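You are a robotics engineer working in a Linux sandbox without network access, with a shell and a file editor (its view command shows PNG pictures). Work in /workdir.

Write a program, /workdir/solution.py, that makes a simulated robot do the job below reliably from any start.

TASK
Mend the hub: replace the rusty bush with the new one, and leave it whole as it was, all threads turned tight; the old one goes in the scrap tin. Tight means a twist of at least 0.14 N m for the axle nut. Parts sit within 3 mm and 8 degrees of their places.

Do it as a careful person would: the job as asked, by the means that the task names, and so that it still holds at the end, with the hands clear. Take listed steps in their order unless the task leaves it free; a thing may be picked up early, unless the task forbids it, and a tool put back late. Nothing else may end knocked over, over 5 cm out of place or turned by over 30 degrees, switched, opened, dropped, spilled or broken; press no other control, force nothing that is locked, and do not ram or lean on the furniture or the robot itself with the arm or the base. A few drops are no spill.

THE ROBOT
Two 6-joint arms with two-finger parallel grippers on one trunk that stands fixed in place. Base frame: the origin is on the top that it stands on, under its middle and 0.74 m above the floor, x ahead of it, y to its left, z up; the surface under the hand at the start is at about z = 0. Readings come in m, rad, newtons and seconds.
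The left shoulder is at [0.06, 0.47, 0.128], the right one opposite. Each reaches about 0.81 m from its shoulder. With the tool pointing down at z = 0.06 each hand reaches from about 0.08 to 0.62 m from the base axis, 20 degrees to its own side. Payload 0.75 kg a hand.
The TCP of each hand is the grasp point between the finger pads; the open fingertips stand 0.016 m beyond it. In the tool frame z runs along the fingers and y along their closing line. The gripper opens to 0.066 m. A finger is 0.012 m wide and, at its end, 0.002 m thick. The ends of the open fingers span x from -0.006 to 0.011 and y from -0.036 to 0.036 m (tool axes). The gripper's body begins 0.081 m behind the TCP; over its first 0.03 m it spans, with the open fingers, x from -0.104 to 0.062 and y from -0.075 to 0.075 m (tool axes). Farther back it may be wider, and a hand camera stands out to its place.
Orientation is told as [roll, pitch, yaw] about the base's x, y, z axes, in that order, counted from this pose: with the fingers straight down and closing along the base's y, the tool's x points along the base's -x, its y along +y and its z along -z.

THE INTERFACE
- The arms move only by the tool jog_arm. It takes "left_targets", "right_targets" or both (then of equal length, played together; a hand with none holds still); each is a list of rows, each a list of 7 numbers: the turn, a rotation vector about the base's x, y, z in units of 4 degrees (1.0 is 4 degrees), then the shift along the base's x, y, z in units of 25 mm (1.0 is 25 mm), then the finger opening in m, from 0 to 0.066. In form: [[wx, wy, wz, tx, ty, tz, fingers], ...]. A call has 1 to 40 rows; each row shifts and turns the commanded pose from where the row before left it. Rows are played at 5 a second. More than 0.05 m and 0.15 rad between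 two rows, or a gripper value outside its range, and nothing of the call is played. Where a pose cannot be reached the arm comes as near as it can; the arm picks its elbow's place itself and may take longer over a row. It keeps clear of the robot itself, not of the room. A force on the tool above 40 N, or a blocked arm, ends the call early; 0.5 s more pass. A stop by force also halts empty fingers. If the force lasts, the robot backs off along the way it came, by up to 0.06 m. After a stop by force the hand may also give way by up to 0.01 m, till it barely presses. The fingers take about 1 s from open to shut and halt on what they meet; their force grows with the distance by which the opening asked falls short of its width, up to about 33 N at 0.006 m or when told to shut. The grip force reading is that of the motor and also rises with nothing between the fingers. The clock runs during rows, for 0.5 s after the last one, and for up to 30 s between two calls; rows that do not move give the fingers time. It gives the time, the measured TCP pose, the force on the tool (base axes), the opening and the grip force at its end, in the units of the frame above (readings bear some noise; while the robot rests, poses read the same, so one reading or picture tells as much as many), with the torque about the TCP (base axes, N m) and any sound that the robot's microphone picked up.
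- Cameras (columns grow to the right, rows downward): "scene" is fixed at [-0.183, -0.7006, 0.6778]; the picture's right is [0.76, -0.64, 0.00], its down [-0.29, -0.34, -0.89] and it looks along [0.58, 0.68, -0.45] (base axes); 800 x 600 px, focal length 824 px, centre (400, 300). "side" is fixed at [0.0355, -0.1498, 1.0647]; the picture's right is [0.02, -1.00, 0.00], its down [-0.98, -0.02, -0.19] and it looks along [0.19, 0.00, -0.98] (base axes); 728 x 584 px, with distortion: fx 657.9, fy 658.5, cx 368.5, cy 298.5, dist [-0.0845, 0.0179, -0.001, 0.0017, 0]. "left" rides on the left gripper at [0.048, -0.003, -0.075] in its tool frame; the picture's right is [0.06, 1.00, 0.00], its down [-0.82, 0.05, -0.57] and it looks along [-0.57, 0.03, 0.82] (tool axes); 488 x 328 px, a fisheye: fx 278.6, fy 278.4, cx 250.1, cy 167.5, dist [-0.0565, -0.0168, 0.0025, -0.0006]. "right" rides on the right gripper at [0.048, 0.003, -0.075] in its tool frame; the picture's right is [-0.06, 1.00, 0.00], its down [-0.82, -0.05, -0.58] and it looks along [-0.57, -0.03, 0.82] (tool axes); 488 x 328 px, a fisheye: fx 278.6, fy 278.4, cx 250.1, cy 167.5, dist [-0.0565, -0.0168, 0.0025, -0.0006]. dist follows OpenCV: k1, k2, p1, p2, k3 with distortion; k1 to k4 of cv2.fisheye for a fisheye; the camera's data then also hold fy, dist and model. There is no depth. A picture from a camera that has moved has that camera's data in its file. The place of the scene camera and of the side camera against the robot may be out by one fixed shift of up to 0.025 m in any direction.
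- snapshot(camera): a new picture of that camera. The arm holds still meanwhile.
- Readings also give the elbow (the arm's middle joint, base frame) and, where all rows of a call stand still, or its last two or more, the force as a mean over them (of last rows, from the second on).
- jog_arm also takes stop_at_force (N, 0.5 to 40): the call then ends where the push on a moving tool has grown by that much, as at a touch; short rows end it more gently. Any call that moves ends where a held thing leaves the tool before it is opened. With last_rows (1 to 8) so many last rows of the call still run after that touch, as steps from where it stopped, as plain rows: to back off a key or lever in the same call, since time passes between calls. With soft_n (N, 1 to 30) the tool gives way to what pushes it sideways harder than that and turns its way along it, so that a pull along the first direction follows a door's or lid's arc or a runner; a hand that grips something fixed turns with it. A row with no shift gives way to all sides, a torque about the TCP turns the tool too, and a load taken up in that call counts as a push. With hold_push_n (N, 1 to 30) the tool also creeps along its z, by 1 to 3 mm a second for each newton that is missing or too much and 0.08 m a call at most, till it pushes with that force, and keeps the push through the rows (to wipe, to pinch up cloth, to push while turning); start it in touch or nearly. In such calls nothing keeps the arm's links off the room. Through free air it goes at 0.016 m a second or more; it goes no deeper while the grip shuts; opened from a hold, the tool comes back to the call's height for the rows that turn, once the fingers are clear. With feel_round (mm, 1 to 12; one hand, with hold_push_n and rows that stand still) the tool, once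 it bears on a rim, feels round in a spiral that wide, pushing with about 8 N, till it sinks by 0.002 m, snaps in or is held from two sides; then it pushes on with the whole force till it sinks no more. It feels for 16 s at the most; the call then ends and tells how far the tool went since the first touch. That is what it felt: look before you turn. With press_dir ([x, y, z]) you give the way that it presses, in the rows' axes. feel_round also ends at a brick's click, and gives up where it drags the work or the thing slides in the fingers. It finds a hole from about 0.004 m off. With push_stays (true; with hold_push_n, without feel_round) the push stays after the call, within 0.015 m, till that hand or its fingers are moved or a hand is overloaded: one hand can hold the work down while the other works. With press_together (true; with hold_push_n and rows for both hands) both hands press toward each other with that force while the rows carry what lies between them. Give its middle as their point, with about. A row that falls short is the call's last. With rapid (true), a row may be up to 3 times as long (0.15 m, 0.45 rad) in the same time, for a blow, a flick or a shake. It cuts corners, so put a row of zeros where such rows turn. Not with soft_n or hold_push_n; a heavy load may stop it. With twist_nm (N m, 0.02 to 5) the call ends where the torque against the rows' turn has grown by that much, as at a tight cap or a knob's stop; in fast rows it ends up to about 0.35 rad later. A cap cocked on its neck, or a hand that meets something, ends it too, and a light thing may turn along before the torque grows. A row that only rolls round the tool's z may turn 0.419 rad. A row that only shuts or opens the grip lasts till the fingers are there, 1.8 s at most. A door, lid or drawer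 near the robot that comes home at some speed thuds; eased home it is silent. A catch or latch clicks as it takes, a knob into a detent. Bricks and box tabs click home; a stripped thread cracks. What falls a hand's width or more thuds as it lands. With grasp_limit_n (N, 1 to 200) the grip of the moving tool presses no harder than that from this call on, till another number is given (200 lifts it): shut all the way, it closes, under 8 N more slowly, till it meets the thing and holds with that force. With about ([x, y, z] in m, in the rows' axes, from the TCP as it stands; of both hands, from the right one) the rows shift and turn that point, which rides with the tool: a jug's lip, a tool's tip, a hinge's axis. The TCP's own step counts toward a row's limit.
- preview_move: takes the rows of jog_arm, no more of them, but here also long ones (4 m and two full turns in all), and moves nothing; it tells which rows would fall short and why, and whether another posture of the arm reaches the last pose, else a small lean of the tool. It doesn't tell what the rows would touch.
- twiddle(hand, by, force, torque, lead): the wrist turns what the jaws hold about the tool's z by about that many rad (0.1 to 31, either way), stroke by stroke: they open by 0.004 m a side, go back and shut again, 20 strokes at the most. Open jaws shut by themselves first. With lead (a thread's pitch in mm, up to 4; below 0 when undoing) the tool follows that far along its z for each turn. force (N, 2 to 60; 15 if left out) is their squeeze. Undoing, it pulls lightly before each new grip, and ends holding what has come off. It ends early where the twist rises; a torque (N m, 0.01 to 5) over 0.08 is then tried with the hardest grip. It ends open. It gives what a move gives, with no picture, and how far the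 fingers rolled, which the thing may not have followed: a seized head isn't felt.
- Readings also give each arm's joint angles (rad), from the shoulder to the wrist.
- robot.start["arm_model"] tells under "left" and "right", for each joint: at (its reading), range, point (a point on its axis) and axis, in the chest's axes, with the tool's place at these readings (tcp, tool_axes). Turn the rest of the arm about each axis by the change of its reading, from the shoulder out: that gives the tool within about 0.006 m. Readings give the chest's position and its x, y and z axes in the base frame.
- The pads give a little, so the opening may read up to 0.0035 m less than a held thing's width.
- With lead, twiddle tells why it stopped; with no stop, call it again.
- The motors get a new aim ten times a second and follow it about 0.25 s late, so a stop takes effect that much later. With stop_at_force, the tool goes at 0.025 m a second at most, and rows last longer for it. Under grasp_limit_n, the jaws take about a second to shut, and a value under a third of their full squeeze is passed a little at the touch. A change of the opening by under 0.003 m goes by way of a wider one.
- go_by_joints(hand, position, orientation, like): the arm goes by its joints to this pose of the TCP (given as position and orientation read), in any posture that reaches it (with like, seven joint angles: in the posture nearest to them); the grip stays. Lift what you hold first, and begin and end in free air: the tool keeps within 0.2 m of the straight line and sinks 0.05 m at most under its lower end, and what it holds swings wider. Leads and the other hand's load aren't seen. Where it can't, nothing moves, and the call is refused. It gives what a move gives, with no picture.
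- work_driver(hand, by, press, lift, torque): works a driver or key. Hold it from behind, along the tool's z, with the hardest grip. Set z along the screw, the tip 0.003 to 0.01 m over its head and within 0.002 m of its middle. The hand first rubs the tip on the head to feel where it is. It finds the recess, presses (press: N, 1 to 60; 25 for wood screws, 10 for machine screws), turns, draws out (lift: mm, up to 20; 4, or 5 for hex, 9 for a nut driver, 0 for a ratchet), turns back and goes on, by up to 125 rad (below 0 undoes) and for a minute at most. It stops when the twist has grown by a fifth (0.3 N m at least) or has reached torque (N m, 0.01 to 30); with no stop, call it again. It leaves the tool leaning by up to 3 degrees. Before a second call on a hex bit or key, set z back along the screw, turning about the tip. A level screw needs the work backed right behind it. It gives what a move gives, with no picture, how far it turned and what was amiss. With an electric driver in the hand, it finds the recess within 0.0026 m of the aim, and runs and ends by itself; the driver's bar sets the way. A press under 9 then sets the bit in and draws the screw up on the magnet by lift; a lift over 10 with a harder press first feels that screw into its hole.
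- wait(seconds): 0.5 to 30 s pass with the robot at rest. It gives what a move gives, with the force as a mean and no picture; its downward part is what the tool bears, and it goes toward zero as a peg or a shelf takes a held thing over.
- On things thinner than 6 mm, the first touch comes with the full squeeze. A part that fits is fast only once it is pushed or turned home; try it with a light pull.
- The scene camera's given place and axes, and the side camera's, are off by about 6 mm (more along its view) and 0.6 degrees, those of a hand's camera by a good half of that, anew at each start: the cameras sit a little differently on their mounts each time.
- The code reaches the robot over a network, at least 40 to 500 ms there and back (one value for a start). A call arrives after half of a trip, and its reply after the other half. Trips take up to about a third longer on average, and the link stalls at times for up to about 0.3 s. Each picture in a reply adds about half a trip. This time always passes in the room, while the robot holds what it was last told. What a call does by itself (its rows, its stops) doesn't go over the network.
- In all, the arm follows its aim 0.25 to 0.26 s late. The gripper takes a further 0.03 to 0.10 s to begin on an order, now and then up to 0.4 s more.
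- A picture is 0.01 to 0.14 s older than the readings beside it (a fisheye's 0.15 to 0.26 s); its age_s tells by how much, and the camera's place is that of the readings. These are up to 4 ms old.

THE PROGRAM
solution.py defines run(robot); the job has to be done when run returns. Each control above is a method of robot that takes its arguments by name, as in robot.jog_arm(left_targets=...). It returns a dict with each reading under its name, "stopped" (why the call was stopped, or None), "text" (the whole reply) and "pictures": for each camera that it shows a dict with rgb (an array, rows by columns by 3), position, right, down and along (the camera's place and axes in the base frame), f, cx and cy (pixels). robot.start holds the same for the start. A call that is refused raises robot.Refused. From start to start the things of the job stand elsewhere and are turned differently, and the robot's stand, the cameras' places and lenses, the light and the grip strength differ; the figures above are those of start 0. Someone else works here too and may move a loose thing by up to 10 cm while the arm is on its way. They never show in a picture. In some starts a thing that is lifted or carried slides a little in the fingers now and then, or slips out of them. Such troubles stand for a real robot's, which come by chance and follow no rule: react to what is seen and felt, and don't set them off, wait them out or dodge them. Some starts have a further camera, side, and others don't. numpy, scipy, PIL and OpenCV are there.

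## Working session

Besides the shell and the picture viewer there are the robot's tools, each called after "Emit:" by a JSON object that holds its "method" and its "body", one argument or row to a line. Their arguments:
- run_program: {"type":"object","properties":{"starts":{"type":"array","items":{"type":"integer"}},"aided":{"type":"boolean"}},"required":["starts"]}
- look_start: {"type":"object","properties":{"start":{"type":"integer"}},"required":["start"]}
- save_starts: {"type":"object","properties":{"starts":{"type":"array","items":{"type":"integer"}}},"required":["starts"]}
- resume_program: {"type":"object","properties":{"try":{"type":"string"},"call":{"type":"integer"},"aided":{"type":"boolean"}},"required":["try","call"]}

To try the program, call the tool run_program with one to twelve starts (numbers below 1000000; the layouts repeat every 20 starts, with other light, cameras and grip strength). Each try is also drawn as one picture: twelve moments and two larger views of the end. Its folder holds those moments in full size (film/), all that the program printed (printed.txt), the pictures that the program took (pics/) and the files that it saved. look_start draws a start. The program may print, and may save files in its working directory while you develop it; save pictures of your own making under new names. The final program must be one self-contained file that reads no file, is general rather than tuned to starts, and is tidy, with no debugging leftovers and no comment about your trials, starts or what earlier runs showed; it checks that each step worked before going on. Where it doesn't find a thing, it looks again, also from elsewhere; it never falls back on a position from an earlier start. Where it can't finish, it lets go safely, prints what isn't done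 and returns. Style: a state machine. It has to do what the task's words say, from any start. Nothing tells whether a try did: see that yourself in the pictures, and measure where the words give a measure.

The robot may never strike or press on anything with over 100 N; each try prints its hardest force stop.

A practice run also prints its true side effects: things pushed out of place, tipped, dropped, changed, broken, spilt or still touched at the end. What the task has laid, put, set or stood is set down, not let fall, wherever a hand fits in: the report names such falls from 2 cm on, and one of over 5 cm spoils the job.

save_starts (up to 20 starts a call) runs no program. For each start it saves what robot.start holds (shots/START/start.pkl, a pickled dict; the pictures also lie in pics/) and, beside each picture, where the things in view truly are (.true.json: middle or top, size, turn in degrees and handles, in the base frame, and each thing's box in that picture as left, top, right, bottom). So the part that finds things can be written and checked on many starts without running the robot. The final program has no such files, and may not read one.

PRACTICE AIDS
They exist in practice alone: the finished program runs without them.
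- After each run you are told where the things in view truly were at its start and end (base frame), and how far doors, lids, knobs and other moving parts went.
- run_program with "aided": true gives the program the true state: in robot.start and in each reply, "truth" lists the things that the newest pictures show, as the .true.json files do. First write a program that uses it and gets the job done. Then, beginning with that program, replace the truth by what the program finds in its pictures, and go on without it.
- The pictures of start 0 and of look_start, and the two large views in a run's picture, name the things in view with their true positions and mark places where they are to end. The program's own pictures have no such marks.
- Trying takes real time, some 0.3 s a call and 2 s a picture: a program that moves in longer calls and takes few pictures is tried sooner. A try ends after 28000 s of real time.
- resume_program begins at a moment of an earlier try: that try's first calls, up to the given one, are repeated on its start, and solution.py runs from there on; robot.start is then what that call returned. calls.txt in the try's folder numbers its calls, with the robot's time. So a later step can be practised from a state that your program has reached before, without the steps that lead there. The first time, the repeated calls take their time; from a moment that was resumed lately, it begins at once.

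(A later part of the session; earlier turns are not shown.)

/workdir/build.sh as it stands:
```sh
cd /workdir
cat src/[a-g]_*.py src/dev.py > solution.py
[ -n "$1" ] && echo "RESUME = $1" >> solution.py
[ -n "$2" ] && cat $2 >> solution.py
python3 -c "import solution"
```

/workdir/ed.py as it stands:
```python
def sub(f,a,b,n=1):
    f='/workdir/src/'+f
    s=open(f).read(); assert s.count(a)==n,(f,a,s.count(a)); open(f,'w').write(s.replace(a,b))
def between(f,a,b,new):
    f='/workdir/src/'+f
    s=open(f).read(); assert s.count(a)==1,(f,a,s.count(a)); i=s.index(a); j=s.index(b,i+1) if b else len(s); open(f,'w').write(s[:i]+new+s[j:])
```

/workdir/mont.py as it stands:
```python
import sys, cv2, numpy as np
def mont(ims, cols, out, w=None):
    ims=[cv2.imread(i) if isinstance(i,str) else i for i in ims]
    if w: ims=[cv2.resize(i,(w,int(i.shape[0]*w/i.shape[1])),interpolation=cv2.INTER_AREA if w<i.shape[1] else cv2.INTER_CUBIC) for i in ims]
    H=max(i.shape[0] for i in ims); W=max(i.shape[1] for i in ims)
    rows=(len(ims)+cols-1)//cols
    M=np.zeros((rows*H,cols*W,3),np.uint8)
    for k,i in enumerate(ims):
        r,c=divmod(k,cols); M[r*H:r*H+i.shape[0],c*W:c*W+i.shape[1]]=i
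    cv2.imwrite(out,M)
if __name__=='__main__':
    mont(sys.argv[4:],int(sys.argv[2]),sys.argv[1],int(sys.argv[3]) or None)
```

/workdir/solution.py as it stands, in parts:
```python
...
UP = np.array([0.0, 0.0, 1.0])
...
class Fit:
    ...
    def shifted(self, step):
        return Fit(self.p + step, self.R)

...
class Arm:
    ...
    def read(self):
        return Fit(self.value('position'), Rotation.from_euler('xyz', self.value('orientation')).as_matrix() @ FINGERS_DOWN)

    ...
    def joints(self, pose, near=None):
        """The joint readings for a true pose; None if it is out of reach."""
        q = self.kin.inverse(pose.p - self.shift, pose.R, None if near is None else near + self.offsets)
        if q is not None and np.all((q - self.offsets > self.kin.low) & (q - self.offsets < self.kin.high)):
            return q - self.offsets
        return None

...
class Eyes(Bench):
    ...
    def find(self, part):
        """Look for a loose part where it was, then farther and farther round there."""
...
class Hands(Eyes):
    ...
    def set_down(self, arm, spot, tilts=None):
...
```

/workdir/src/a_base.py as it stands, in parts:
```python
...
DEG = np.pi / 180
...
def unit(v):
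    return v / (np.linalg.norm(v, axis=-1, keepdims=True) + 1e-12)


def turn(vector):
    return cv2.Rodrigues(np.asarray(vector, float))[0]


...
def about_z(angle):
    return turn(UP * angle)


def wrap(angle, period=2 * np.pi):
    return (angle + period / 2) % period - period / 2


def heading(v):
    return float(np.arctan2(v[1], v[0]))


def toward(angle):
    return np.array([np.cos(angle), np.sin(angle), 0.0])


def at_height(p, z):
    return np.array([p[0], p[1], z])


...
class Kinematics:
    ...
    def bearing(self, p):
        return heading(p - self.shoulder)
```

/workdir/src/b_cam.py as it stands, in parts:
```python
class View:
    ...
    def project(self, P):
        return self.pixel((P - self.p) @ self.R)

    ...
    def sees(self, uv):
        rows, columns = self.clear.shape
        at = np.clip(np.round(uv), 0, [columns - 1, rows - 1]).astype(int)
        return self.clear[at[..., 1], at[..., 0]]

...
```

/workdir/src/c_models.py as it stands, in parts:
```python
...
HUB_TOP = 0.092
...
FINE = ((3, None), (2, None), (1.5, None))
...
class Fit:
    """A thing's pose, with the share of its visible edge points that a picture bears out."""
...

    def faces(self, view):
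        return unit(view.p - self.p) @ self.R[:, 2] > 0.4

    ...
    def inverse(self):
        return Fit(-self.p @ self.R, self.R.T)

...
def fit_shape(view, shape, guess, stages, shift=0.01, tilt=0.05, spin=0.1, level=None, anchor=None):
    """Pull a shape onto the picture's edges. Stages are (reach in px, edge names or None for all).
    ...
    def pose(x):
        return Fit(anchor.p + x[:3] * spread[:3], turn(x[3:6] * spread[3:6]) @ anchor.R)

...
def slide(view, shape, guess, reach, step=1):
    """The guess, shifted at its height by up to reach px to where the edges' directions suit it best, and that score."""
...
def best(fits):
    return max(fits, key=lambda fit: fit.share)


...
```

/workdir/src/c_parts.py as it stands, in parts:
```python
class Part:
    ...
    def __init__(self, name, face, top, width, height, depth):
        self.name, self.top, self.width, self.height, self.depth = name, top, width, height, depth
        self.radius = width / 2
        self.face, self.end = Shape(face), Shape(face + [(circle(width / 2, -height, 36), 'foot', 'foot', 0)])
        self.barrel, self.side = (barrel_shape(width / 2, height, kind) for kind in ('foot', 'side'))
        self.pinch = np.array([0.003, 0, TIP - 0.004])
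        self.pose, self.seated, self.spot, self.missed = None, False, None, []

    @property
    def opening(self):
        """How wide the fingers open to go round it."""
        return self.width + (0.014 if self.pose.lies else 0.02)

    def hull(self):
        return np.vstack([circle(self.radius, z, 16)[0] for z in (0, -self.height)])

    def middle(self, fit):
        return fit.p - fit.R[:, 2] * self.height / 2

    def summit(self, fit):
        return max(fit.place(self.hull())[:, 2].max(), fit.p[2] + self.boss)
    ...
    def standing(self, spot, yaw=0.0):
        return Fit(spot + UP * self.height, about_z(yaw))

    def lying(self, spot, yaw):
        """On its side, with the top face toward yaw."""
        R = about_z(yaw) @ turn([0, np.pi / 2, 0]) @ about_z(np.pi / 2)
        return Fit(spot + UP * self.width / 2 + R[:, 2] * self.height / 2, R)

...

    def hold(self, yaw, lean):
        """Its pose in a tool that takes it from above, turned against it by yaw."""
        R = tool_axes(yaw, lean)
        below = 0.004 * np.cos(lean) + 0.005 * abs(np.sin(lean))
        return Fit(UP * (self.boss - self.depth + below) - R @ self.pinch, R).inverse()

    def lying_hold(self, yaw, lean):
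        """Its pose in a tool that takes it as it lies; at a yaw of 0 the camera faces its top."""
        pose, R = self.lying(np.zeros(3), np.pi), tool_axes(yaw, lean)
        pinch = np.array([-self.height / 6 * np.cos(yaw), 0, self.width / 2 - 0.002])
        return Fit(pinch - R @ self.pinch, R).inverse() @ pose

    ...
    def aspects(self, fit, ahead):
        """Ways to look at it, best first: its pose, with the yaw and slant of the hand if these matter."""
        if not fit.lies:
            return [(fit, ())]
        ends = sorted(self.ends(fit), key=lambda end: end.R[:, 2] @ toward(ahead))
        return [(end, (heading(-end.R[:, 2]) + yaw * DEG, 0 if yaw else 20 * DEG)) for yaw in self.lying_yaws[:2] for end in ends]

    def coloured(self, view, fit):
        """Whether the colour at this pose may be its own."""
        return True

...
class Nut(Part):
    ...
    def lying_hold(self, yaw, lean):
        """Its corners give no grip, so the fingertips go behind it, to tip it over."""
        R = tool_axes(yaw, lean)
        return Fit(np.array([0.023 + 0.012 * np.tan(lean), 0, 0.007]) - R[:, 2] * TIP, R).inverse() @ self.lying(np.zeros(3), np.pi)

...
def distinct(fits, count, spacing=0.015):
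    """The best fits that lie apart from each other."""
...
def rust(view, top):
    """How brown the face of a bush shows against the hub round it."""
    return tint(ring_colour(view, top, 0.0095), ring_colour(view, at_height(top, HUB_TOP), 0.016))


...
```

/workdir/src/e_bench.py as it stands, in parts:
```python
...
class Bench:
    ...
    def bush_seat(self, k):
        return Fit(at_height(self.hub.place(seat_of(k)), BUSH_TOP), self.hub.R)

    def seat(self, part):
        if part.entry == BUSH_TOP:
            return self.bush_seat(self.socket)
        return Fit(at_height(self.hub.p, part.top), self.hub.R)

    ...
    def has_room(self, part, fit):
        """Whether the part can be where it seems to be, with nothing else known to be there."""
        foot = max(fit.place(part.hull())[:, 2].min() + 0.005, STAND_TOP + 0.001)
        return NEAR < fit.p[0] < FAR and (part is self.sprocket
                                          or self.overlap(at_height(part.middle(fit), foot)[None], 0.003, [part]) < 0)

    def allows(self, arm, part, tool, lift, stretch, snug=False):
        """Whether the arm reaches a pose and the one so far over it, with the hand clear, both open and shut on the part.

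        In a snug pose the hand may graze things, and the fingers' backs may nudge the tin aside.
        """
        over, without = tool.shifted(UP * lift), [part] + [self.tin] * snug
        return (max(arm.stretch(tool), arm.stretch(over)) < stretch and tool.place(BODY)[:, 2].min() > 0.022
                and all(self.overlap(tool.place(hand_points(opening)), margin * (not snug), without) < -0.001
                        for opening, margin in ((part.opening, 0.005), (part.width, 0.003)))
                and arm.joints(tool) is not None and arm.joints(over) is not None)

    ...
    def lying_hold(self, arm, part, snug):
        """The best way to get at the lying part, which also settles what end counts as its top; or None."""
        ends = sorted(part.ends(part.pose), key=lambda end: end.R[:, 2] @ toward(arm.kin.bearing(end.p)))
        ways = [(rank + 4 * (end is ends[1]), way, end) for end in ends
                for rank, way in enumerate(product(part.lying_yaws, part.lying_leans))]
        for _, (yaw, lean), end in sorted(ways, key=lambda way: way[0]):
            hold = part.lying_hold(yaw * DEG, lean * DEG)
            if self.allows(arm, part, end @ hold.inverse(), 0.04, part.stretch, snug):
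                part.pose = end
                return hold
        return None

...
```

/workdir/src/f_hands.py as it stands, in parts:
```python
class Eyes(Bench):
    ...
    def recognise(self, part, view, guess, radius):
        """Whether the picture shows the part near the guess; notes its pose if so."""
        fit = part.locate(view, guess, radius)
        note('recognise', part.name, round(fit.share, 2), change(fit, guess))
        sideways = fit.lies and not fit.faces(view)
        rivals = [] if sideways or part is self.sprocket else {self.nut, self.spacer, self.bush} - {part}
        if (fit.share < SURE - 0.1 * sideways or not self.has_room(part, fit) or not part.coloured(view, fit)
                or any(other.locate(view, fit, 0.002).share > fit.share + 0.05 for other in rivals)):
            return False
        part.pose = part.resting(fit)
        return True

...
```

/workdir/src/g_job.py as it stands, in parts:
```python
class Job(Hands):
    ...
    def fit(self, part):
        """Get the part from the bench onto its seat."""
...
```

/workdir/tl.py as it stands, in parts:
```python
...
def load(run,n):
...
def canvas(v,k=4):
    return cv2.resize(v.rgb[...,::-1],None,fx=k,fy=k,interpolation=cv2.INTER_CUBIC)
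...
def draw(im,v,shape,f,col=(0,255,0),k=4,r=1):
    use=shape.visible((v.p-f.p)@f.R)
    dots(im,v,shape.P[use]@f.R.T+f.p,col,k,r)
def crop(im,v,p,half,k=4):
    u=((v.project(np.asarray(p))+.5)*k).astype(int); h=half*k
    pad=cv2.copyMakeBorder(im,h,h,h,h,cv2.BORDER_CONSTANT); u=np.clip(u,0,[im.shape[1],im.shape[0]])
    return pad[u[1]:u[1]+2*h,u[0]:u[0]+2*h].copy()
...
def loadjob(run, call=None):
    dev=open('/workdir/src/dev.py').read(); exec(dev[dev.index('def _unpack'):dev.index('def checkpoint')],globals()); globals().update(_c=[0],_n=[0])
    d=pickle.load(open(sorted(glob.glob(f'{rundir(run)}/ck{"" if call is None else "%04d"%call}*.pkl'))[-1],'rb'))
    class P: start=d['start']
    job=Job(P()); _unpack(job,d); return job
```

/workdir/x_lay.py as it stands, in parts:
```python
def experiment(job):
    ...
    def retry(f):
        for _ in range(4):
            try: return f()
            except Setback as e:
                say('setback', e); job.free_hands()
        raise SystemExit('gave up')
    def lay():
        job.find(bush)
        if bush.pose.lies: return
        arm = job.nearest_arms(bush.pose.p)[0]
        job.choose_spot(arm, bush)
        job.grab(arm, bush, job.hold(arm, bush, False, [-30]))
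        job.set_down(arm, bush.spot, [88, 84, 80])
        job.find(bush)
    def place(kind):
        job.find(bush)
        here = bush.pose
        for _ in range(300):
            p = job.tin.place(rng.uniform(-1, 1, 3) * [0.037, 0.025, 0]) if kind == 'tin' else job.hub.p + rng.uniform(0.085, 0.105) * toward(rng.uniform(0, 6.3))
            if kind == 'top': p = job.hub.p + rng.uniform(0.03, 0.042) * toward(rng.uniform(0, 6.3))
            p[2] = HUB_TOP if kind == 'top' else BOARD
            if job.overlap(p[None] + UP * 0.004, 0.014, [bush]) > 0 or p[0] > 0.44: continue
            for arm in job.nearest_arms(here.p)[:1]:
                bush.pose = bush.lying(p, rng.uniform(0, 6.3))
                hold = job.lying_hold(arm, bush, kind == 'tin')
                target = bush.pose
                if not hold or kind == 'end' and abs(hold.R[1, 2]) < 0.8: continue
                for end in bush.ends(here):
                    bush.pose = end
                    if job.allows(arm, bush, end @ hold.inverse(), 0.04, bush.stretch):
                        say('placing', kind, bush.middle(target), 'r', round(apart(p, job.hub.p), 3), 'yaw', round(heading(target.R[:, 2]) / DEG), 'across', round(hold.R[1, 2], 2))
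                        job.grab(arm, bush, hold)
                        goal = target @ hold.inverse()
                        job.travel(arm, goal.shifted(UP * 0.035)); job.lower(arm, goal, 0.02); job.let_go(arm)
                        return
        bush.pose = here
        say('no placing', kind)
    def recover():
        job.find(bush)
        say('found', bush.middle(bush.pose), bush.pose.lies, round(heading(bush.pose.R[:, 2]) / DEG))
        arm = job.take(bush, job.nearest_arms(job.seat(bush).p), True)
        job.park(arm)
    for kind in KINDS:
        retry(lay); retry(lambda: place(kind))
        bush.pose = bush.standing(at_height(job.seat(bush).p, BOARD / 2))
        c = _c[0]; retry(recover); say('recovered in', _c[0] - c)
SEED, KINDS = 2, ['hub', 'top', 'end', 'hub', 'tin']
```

View /workdir/v/m.png

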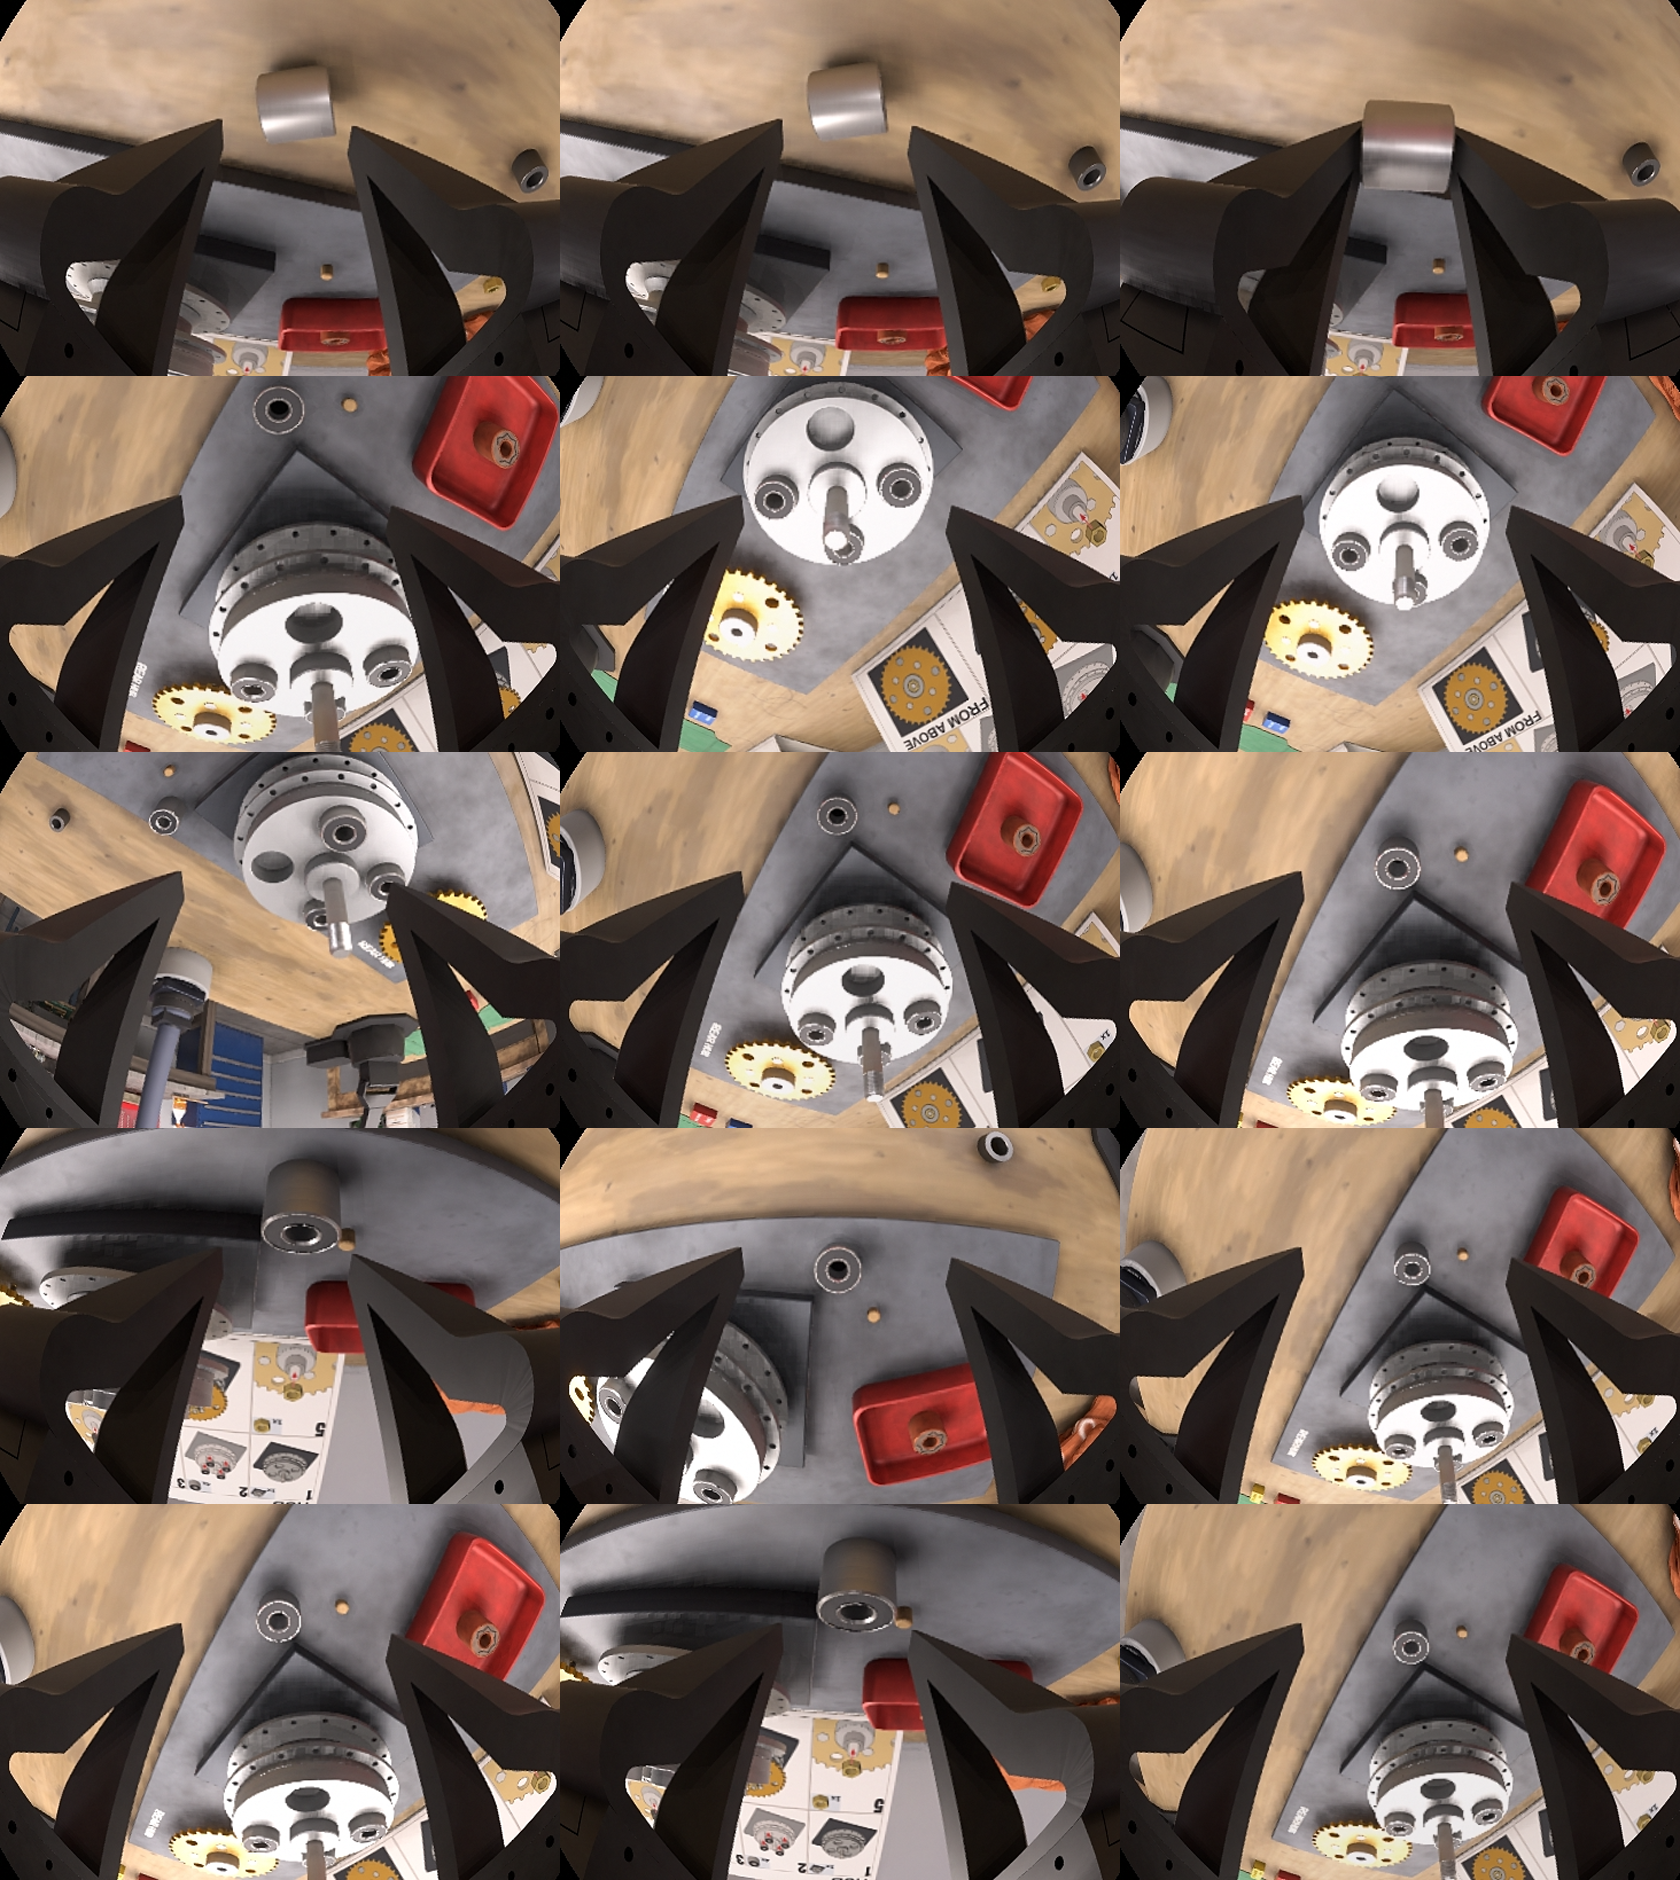

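```bash
cd /workdir && cat > e.py <<'EOF'
from ed import *
sub('e_bench.py','''                and arm.joints(tool) is not None and arm.joints(over) is not None)''','''                and arm.joints(tool.shifted(UP * -0.02)) is not None and arm.joints(over) is not None)''')
EOF
python3 e.py; python3 - <<'EOF'
s=open('/workdir/x_lay.py').read()
s=s.replace("    def place(kind):\n        job.find(bush)\n","    def place(kind):\n        lay()\n")
s=s.replace("retry(lay); retry(","retry(")
s=s.replace("job.set_down(arm, bush.spot, [88, 84, 80])","job.set_down(arm, bush.spot, [88, 84, 80, 76, 72, 68])")
s=s[:s.index('SEED, KINDS')]+"SEED, KINDS = 3, ['top', 'hub', 'tin', 'hub', 'tin']\n"
open('/workdir/x_lay.py','w').write(s)
EOF
ls runs/038_start112/ck*fit_new*; ./build.sh "('038_start112',$(ls runs/038_start112/ck*fit_new_bush.pkl | head -1 | sed 's/.*ck0*\([0-9]*\)_.*/\1/'))" x_lay.py; grep "^RESUME" solution.py
```

```text
runs/038_start112/ck0227_fit_new_bush.pkl
RESUME = None
RESUME = ('038_start112',227)
```

Emit:
{"method": "resume_program", "body": {
  "try": "038_start112",
  "call": 227
}}

```text
start 112: the program crashed; ended at 1089 s after 225 calls; force stops 0; side effects: none; picture: runs/042_start112/film.png
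truly, at the start (base frame, m): rear wheel hub middle [0.36, 0.05, 0.083], turned -96.0 degrees; bush middle [0.383, 0.022, 0.09], turned -96.0 degrees; bush middle [0.243, -0.029, 0.024], turned 34.0 degrees; bush middle [0.331, 0.027, 0.09], turned -96.0 degrees; gold sprocket middle [0.36, 0.05, 0.105], turned -96.0 degrees; axle spacer middle [0.36, 0.05, 0.132], turned -96.0 degrees; axle nut middle [0.36, 0.05, 0.144], turned -96.0 degrees; tin top [0.372, 0.198, 0.016], turned -92.0 degrees; scrap tin middle [0.372, 0.198, 0.027], turned -92.0 degrees; brake pad carton middle [0.285, -0.48, 0.011], turned -90.0 degrees; fork seal carton middle [0.368, -0.48, 0.01], turned -90.0 degrees; spark plug carton middle [0.215, -0.48, 0.012], turned -90.0 degrees; green flat box left back ear middle [0.264, -0.59, 0.002], turned to 0.0 degrees (shut 90.0, open 0.0); grey job board middle [0.334, 0.014, 0.01], turned -92.0 degrees; green flat box left lid wing middle [0.368, -0.6, 0.002], turned to 0.0 degrees (shut 90.0, open 0.0); green flat box left side middle [0.158, -0.589, 0.002], turned to 0.0 degrees (shut 90.0, open 0.0)
truly, at the end (base frame, m): rear wheel hub middle [0.36, 0.05, 0.083], turned -96.0 degrees; bush middle [0.384, 0.021, 0.09], turned -96.0 degrees; bush middle [0.389, 0.073, 0.09], turned -96.0 degrees; bush middle [0.336, 0.078, 0.098], turned -67.0 degrees; bush middle [0.331, 0.026, 0.09], turned -96.0 degrees; gold sprocket middle [0.317, -0.187, 0.033], turned -109.0 degrees; axle spacer middle [0.32, 0.361, 0.007], turned -57.0 degrees; axle nut middle [0.264, 0.25, 0.018], turned 132.0 degrees; rusty bush middle [0.37, 0.195, 0.028], turned -78.0 degrees; tin top [0.372, 0.198, 0.016], turned -92.0 degrees; brake pad carton middle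 [0.285, -0.48, 0.011], turned -90.0 degrees; fork seal carton middle [0.368, -0.48, 0.01], turned -90.0 degrees; spark plug carton middle [0.215, -0.48, 0.012], turned -90.0 degrees; green flat box left back ear middle [0.264, -0.59, 0.002], turned to 0.0 degrees (shut 90.0, open 0.0); green flat box left lid wing middle [0.368, -0.6, 0.002], turned to 0.0 degrees (shut 90.0, open 0.0); orange t-shirt middle [0.459, 0.446, 0.043], its own corners (two of the hem, then the upper outer ends) [[0.552, 0.455, 0.003], [0.448, 0.429, 0.002], [0.537, 0.578, 0.012], [0.527, 0.388, 0.001]], the middle of its top edge [0.348, 0.479, 0.005], 12% lying open
truly, parts that move: green flat box left back ear turns from 90 (shut) to 0 (open) degrees: 0 at the start, 0 to 0 on the way, 0 at the end; green flat box left lid wing turns from 90 (shut) to 0 (open) degrees: 0 at the start, 0 to 0 on the way, 0 at the end; green flat box left side turns from 90 (shut) to 0 (open) degrees: 0 at the start, 0 to 0 on the way, 0 at the end
[264] placing top [0.3483 0.0926 0.105 ] r 0.038 yaw -179 across 0.97
[267] setback the new bush is no longer where it was
[270] placing top [0.3269 0.0803 0.105 ] r 0.04 yaw 173 across 0.26
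[332] setback the new bush is nowhere to be seen
[371] setback the new bush is nowhere to be seen
[414] setback the new bush is nowhere to be seen
[451] setback the new bush is nowhere to be seen
gave up
```

```bash
cd /workdir && awk '/placing top/{f=1} f' runs/042_start112/trace.txt | sed 's/array//g; s/  */ /g' | cut -c1-420 | grep "#\|snap" | head -32; python3 mont.py v/m.png 3 560 $(for n in $(awk '/placing top/{f=1} f' runs/042_start112/trace.txt | grep -o "snap[0-9]*" | sed 's/snap//' | head -9); do printf "runs/042_start112/snap%03d.png " $n; done)
```

```text
 # placing top [0.3483 0.0926 0.105 ] r 0.038 yaw -179 across 0.97
267 snap62 r
 # recognise new bush 0.49 [-16.2 4.1 -2.5] [-0. 0. -4.]
 # setback the new bush is no longer where it was
270 snap63 r
 # recognise new bush 0.72 [-2.8 -1.2 4.1] [-0.1 0.1 -2.6]
 # placing top [0.3269 0.0803 0.105 ] r 0.04 yaw 173 across 0.26
274 snap64 r
 # recognise new bush 0.91 [-7.8 1.9 1.4] [-0.7 0.9 2. ]
276 snap65 r
 # recognise new bush 0.88 [-0.3 -0.6 0.5] [-0.5 0.5 0.1]
 # lift -0.1 [1.0, 0.2, -1.6]
 # lift -1.3 [3.3, 1.0, 0.1]
281 snap66 r
 # in hand new bush 0.59 [4.1 1.1 0.1] [-0.1 0.1 4.5]
 # lowered [0.6 1.6 1.1] [ 1.1 -0.4 -0.2]
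301 snap67 l
 # recognise new bush 0.32 [-6.4 16.2 2.3] [-0. -0. 0.]
303 snap68 l
 # hub 0.87 [ 1.1 -0.4 1.4] [ 0. -0.2 0.3]
 # seated new bush 0.39 [2.4 1.4 8.3] [0. 0. 0.]
 # scan [0.36 0.06 0.11] [(([0.33 , 0.034, 0.103]), 1.0), (([0.388, 0.078, 0.102]), 1.0), (([0.376, 0.033, 0.104]), 0.61), (([0.336, 0.093, 0.123]), 0.29), (([0.353, 0.065, 0.108]), 0.18), (([0.415, 0.062, 0.111]), 0.29), (([0.342, 0.042, 0.105]), 0.4), (([0.316, 0.038, 0.105]), 0.35), (([0.39 , 0.092, 0.105]), 0.32), (([0.376, 0.069, 0.105]), 0.32), (([0.323, 0.083, 0.105]), 0.31), (([0.323, 0.099, 0.105]), 0.28)]
305 snap69 l
 # recognise new bush 0.47 [ 0.6 -5.3 -0.5] [-0. 0. 11.6]
307 snap70 l
 # scan [0.34 0.08 0.01] [(([0.376, 0.2 , 0.028]), 0.31), (([0.406, 0.158, 0.029]), 0.25), (([0.344, 0.159, 0.023]), 0.18), (([0.506, 0.052, 0.027]), 0.33), (([0.303, 0.131, 0.037]), 0.32), (([0.486, 0.065, 0.025]), 0.36), (([0.364, 0.197, 0.019]), 0.37), (([0.372, 0.214, 0.019]), 0.33), (([0.383, 0.186, 0.019]), 0.29), (([0.403, 0.24 , 0.019]), 0.22), (([0.214, 0.046, 0.019]), 0.19), (([ 0.208, -0.018, 0.019]), 0.18
309 snap71 l
 # scan [0.36 0.14 0.01] [(([0.373, 0.199, 0.036]), 0.43), (([0.41 , 0.243, 0.036]), 0.26), (([0.523, 0.117, 0.036]), 0.39), (([0.303, 0.132, 0.029]), 0.36), (([0.486, 0.238, 0.033]), 0.33), (([0.505, 0.055, 0.026]), 0.35), (([0.375, 0.212, 0.019]), 0.36), (([0.368, 0.187, 0.019]), 0.31), (([0.388, 0.189, 0.019]), 0.27), (([0.404, 0.107, 0.019]), 0.23), (([0.355, 0.223, 0.019]), 0.22), (([0.414, 0.123, 0.019]), 0.21)
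311 snap72 l
 # scan [0.36 0. 0.01] [(([0.412, 0.157, 0.03 ]), 0.31), (([0.486, 0.08 , 0.034]), 0.16), (([ 0.403, -0.128, 0.034]), 0.24), (([0.421, 0.114, 0.036]), 0.19), (([ 0.344, -0.116, 0.031]), 0.46), (([ 0.219, -0.104, 0.026]), 0.25), (([ 0.335, -0.124, 0.019]), 0.23), (([0.308, 0.001, 0.019]), 0.21), (([ 0.208, -0.072, 0.019]), 0.19), (([ 0.331, -0.14 , 0.019]), 0.19), (([ 0.352, -0.158, 0.019]), 0.18), (([0.421, 0.144, 0.
313 snap73 l
 # scan [0.18 0.14 0.01] [(([0.263, 0.254, 0.023]), 0.46), (([0.26 , 0.179, 0.03 ]), 0.28), (([0.299, 0.093, 0.034]), 0.21), (([0.333, 0.18 , 0.024]), 0.38), (([0.246, 0.065, 0.035]), 0.15), (([0.169, 0.012, 0.035]), 0.24), (([0.27 , 0.242, 0.019]), 0.27), (([0.245, 0.25 , 0.019]), 0.25), (([0.278, 0.004, 0.019]), 0.22), (([0.249, 0.265, 0.019]), 0.2), (([ 0.203, -0.008, 0.019]), 0.17), (([ 0.163, -0.025, 0.019]), 0.
```

View /workdir/v/m.png

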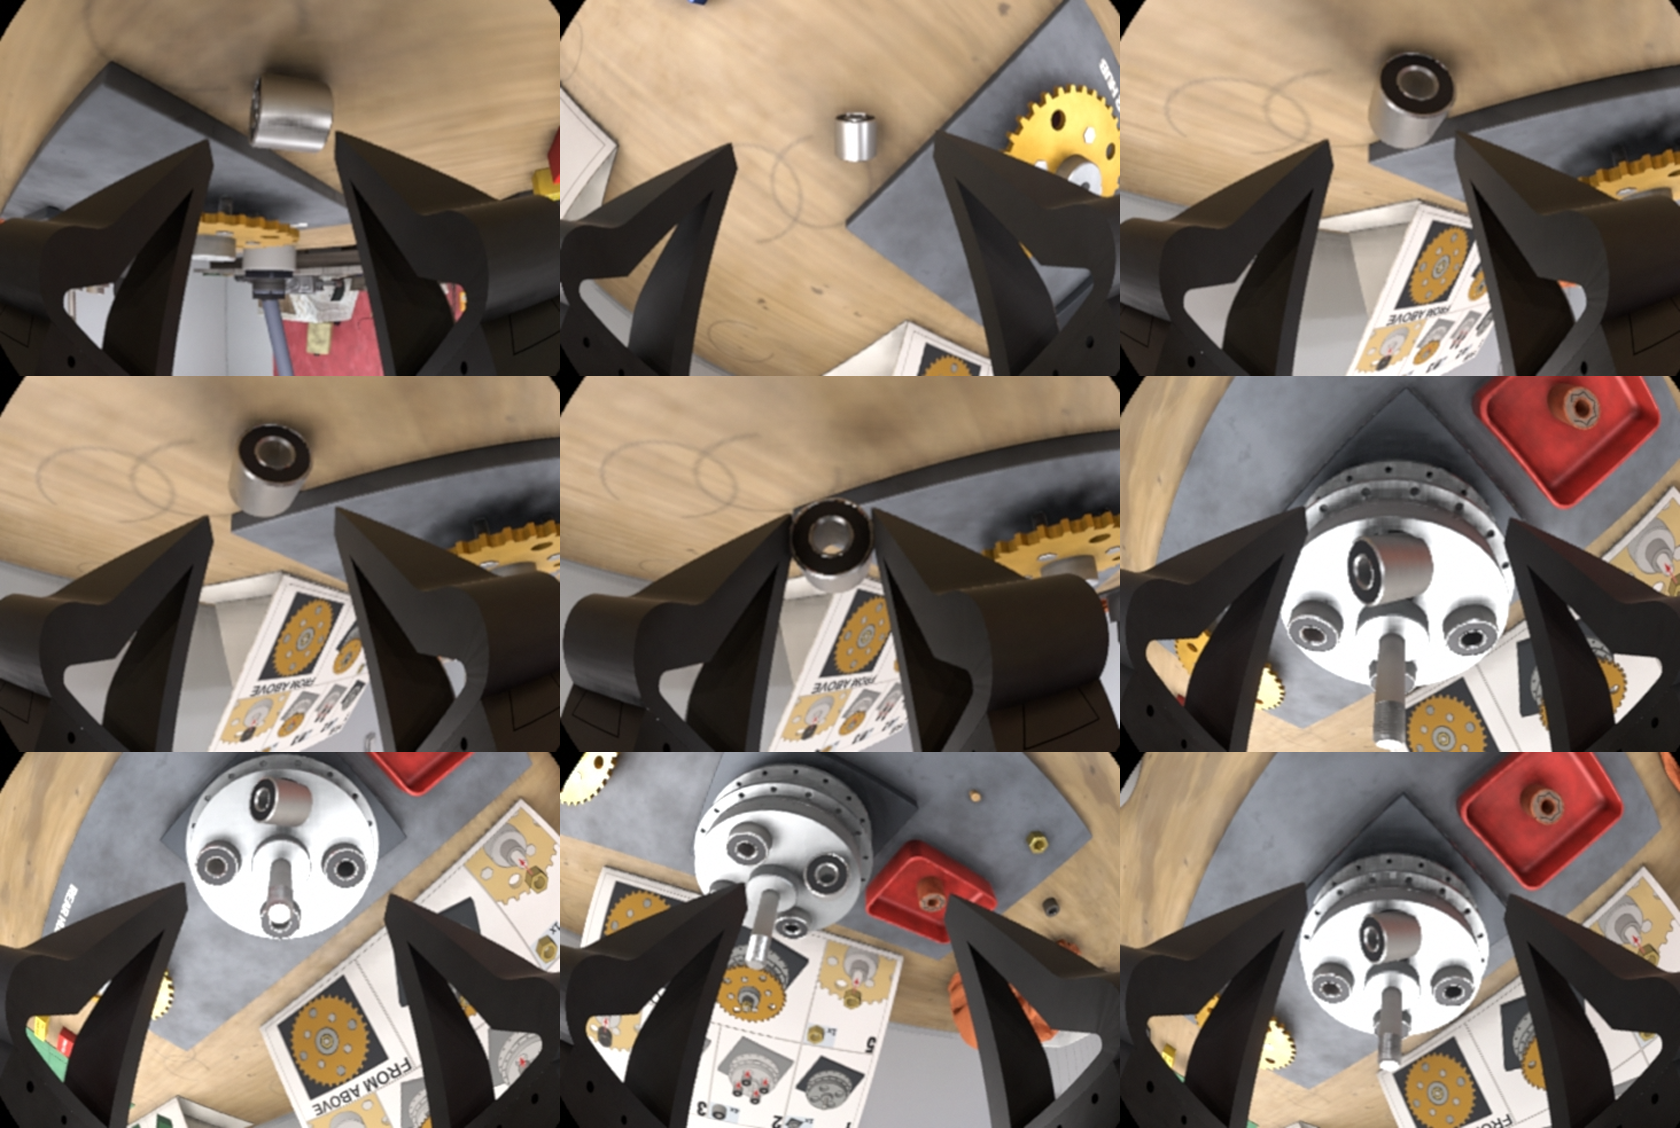

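```bash
cd /workdir && cat > e.py <<'EOF'
from ed import *
between('c_parts.py','''    def lying(self, spot, yaw):''','''    def hold(self''','''    def along(self, middle, axis):
        """Its pose with the top face toward axis."""
        R = about_z(heading(axis)) @ turn([0, np.arccos(axis[2]), 0]) @ about_z(np.pi / 2)
        return Fit(middle + axis * self.height / 2, R)

    def lying(self, spot, yaw):
        return self.along(spot + UP * self.width / 2, toward(yaw))

    def ends(self, fit, ahead):
        """The two ways to tell how it lies, with either end as its top; first the end that faces a hand coming this way."""
        ends = [self.along(self.middle(fit), fit.R[:, 2] * side) for side in (1, -1)]
        return sorted(ends, key=lambda end: end.R[:, 2] @ (toward(ahead) - 4 * UP))

    def resting(self, fit):
        """The nearest pose in which it stands or lies level."""
        if fit.lies:
            return self.along(self.middle(fit), toward(heading(fit.R[:, 2])))
        return self.standing(self.middle(fit) - UP * self.height / 2, fit.yaw)

''')
sub('c_parts.py','''        ends = sorted(self.ends(fit), key=lambda end: end.R[:, 2] @ toward(ahead))
        return [(end, (heading(-end.R[:, 2]) + yaw * DEG, 0 if yaw else 20 * DEG)) for yaw in self.lying_yaws[:2] for end in ends]
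''','''        return [(end, (heading(-end.R[:, 2]) + yaw * DEG, 0 if yaw else 20 * DEG))
                for yaw in self.lying_yaws[:2] for end in self.ends(fit, ahead)]
''')
sub('e_bench.py','''        ends = sorted(part.ends(part.pose), key=lambda end: end.R[:, 2] @ toward(arm.kin.bearing(end.p)))
''','''        ends = part.ends(part.pose, arm.kin.bearing(part.pose.p))
''')
sub('c_parts.py','''    def coloured(self, view, fit):
        """Lying,''','''    def stuck(self, view, seat):
        """Its best fit at a slant in the mouth of its socket."""
        rough = [slide(view, self.end, self.along(at_height(seat.p, HUB_TOP + 0.007), unit(toward(yaw) + UP * np.tan(pitch))), 10)
                 for yaw in np.arange(0, 360, 15) * DEG for pitch in np.arange(10, 71, 15) * DEG]
        return best(fit_shape(view, self.end, fit, FINE, 0.003, 0.1, 0.1) for fit in distinct(rough, 8, 0))

    def coloured(self, view, fit):
        """Lying,''')
sub('c_models.py','''    def faces(self''','''    @property
    def askew(self):
        return abs(wrap(self.tilt, np.pi / 2)) > 12 * DEG

    def faces(self''')
sub('f_hands.py','''        part.pose = part.resting(fit)
        return True''','''        part.pose = fit if fit.askew else part.resting(fit)
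        return True''')
EOF
python3 e.py; cat > t.py <<'EOF'
from tl import *
job=loadjob('038_start112',227); part=job.bush; seat=job.seat(part); ims=[]
for n in (67,68,70):
    v=load('042_start112',n); t=time.time(); f=part.stuck(v,seat)
    print(n,round(f.share,2),part.middle(f),f.R[:,2],round(f.tilt/DEG),time.time()-t, job.has_room(part,f), part.coloured(v,f))
    im=canvas(v); draw(im,v,part.end,f); ims.append(crop(im,v,f.p,50))
    part.pose=f
    for snug in (False,True):
        for arm in job.arms:
            h=job.lying_hold(arm,part,snug); print('  ',snug,arm.name,h and ((part.pose@h.inverse()).R[:,2],h.R[1,2].round(2)))
mont(ims,3,'v/m.png')
res={}
for d in sorted(glob.glob('runs/03[78]_start*')):
    L=open(d+'/trace.txt').read().split('\n'); n=None
    for i,l in enumerate(L):
        if ' snap' in l and '#' not in l: n=int(l.split()[1][4:])
        if '# seated new bush' in l or '# rust [' in l or ('# in hand rusty' in l):
            v=load(os.path.basename(d),n); m=v.meta
            if m['hub'] is None: continue
            job.hub=Fit(*m['hub']); k=m['socket']
            if k is None: k=int(np.argmax([rust(v,job.bush_seat(k).p) for k in range(4)]))
            s=job.bush_seat(k)
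            if np.linalg.norm(v.p-s.p)>0.24 or not v.sees(v.project(s.p)): continue
            kind='new seated' if 'seated' in l and float(l.split()[4])>0.8 else 'rusty seated' if 'rust [' in l else 'empty' if 'seated' in l else None
            if kind:
                for p in (job.bush,job.rusty):
                    f=p.stuck(v,s); res.setdefault((kind,p.name),[]).append((round(float(f.share),2),round(f.tilt/DEG)))
for k,x in res.items(): print(k,sorted(x)[::-1][:14])
EOF
python3 t.py
```

```text
67 0.88 [0.3363 0.0814 0.0947] [-0.7556 -0.2646  0.5992] 53 0.2048177719116211 False True
   False left None
   False right None
   True left None
   True right None
68 0.98 [0.337  0.0824 0.0946] [-0.7407 -0.2909  0.6056] 53 0.16381049156188965 False True
   False left None
   False right None
   True left None
   True right None
70 0.92 [0.3348 0.0814 0.0932] [-0.753  -0.2599  0.6045] 53 0.21280288696289062 False True
   False left None
   False right None
   True left None
   True right None
('rusty seated', 'new bush') [(0.79, 80), (0.79, 79), (0.79, 79), (0.79, 79), (0.79, 79), (0.79, 78), (0.79, 78), (0.79, 76), (0.79, 76), (0.79, 76), (0.79, 72), (0.79, 65), (0.79, 62), (0.79, 62)]
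('rusty seated', 'rusty bush') [(0.83, 17), (0.79, 19), (0.79, 18), (0.76, 14), (0.76, 13), (0.75, 23), (0.75, 22), (0.75, 22), (0.74, 15), (0.73, 19), (0.73, 13), (0.72, 14), (0.71, 79), (0.71, 22)]
('new seated', 'new bush') [(0.89, 27), (0.88, 29), (0.82, 13), (0.79, 80), (0.79, 79), (0.79, 79), (0.79, 79), (0.79, 78), (0.79, 78), (0.79, 78), (0.79, 76), (0.79, 72), (0.79, 65), (0.79, 65)]
('new seated', 'rusty bush') [(0.74, 19), (0.72, 22), (0.71, 20), (0.7, 21), (0.69, 22), (0.69, 20), (0.69, 20), (0.68, 77), (0.67, 24), (0.67, 20), (0.65, 78), (0.65, 21), (0.65, 21), (0.65, 20)]
('empty', 'new bush') [(0.79, 78)]
('empty', 'rusty bush') [(0.65, 83)]
```

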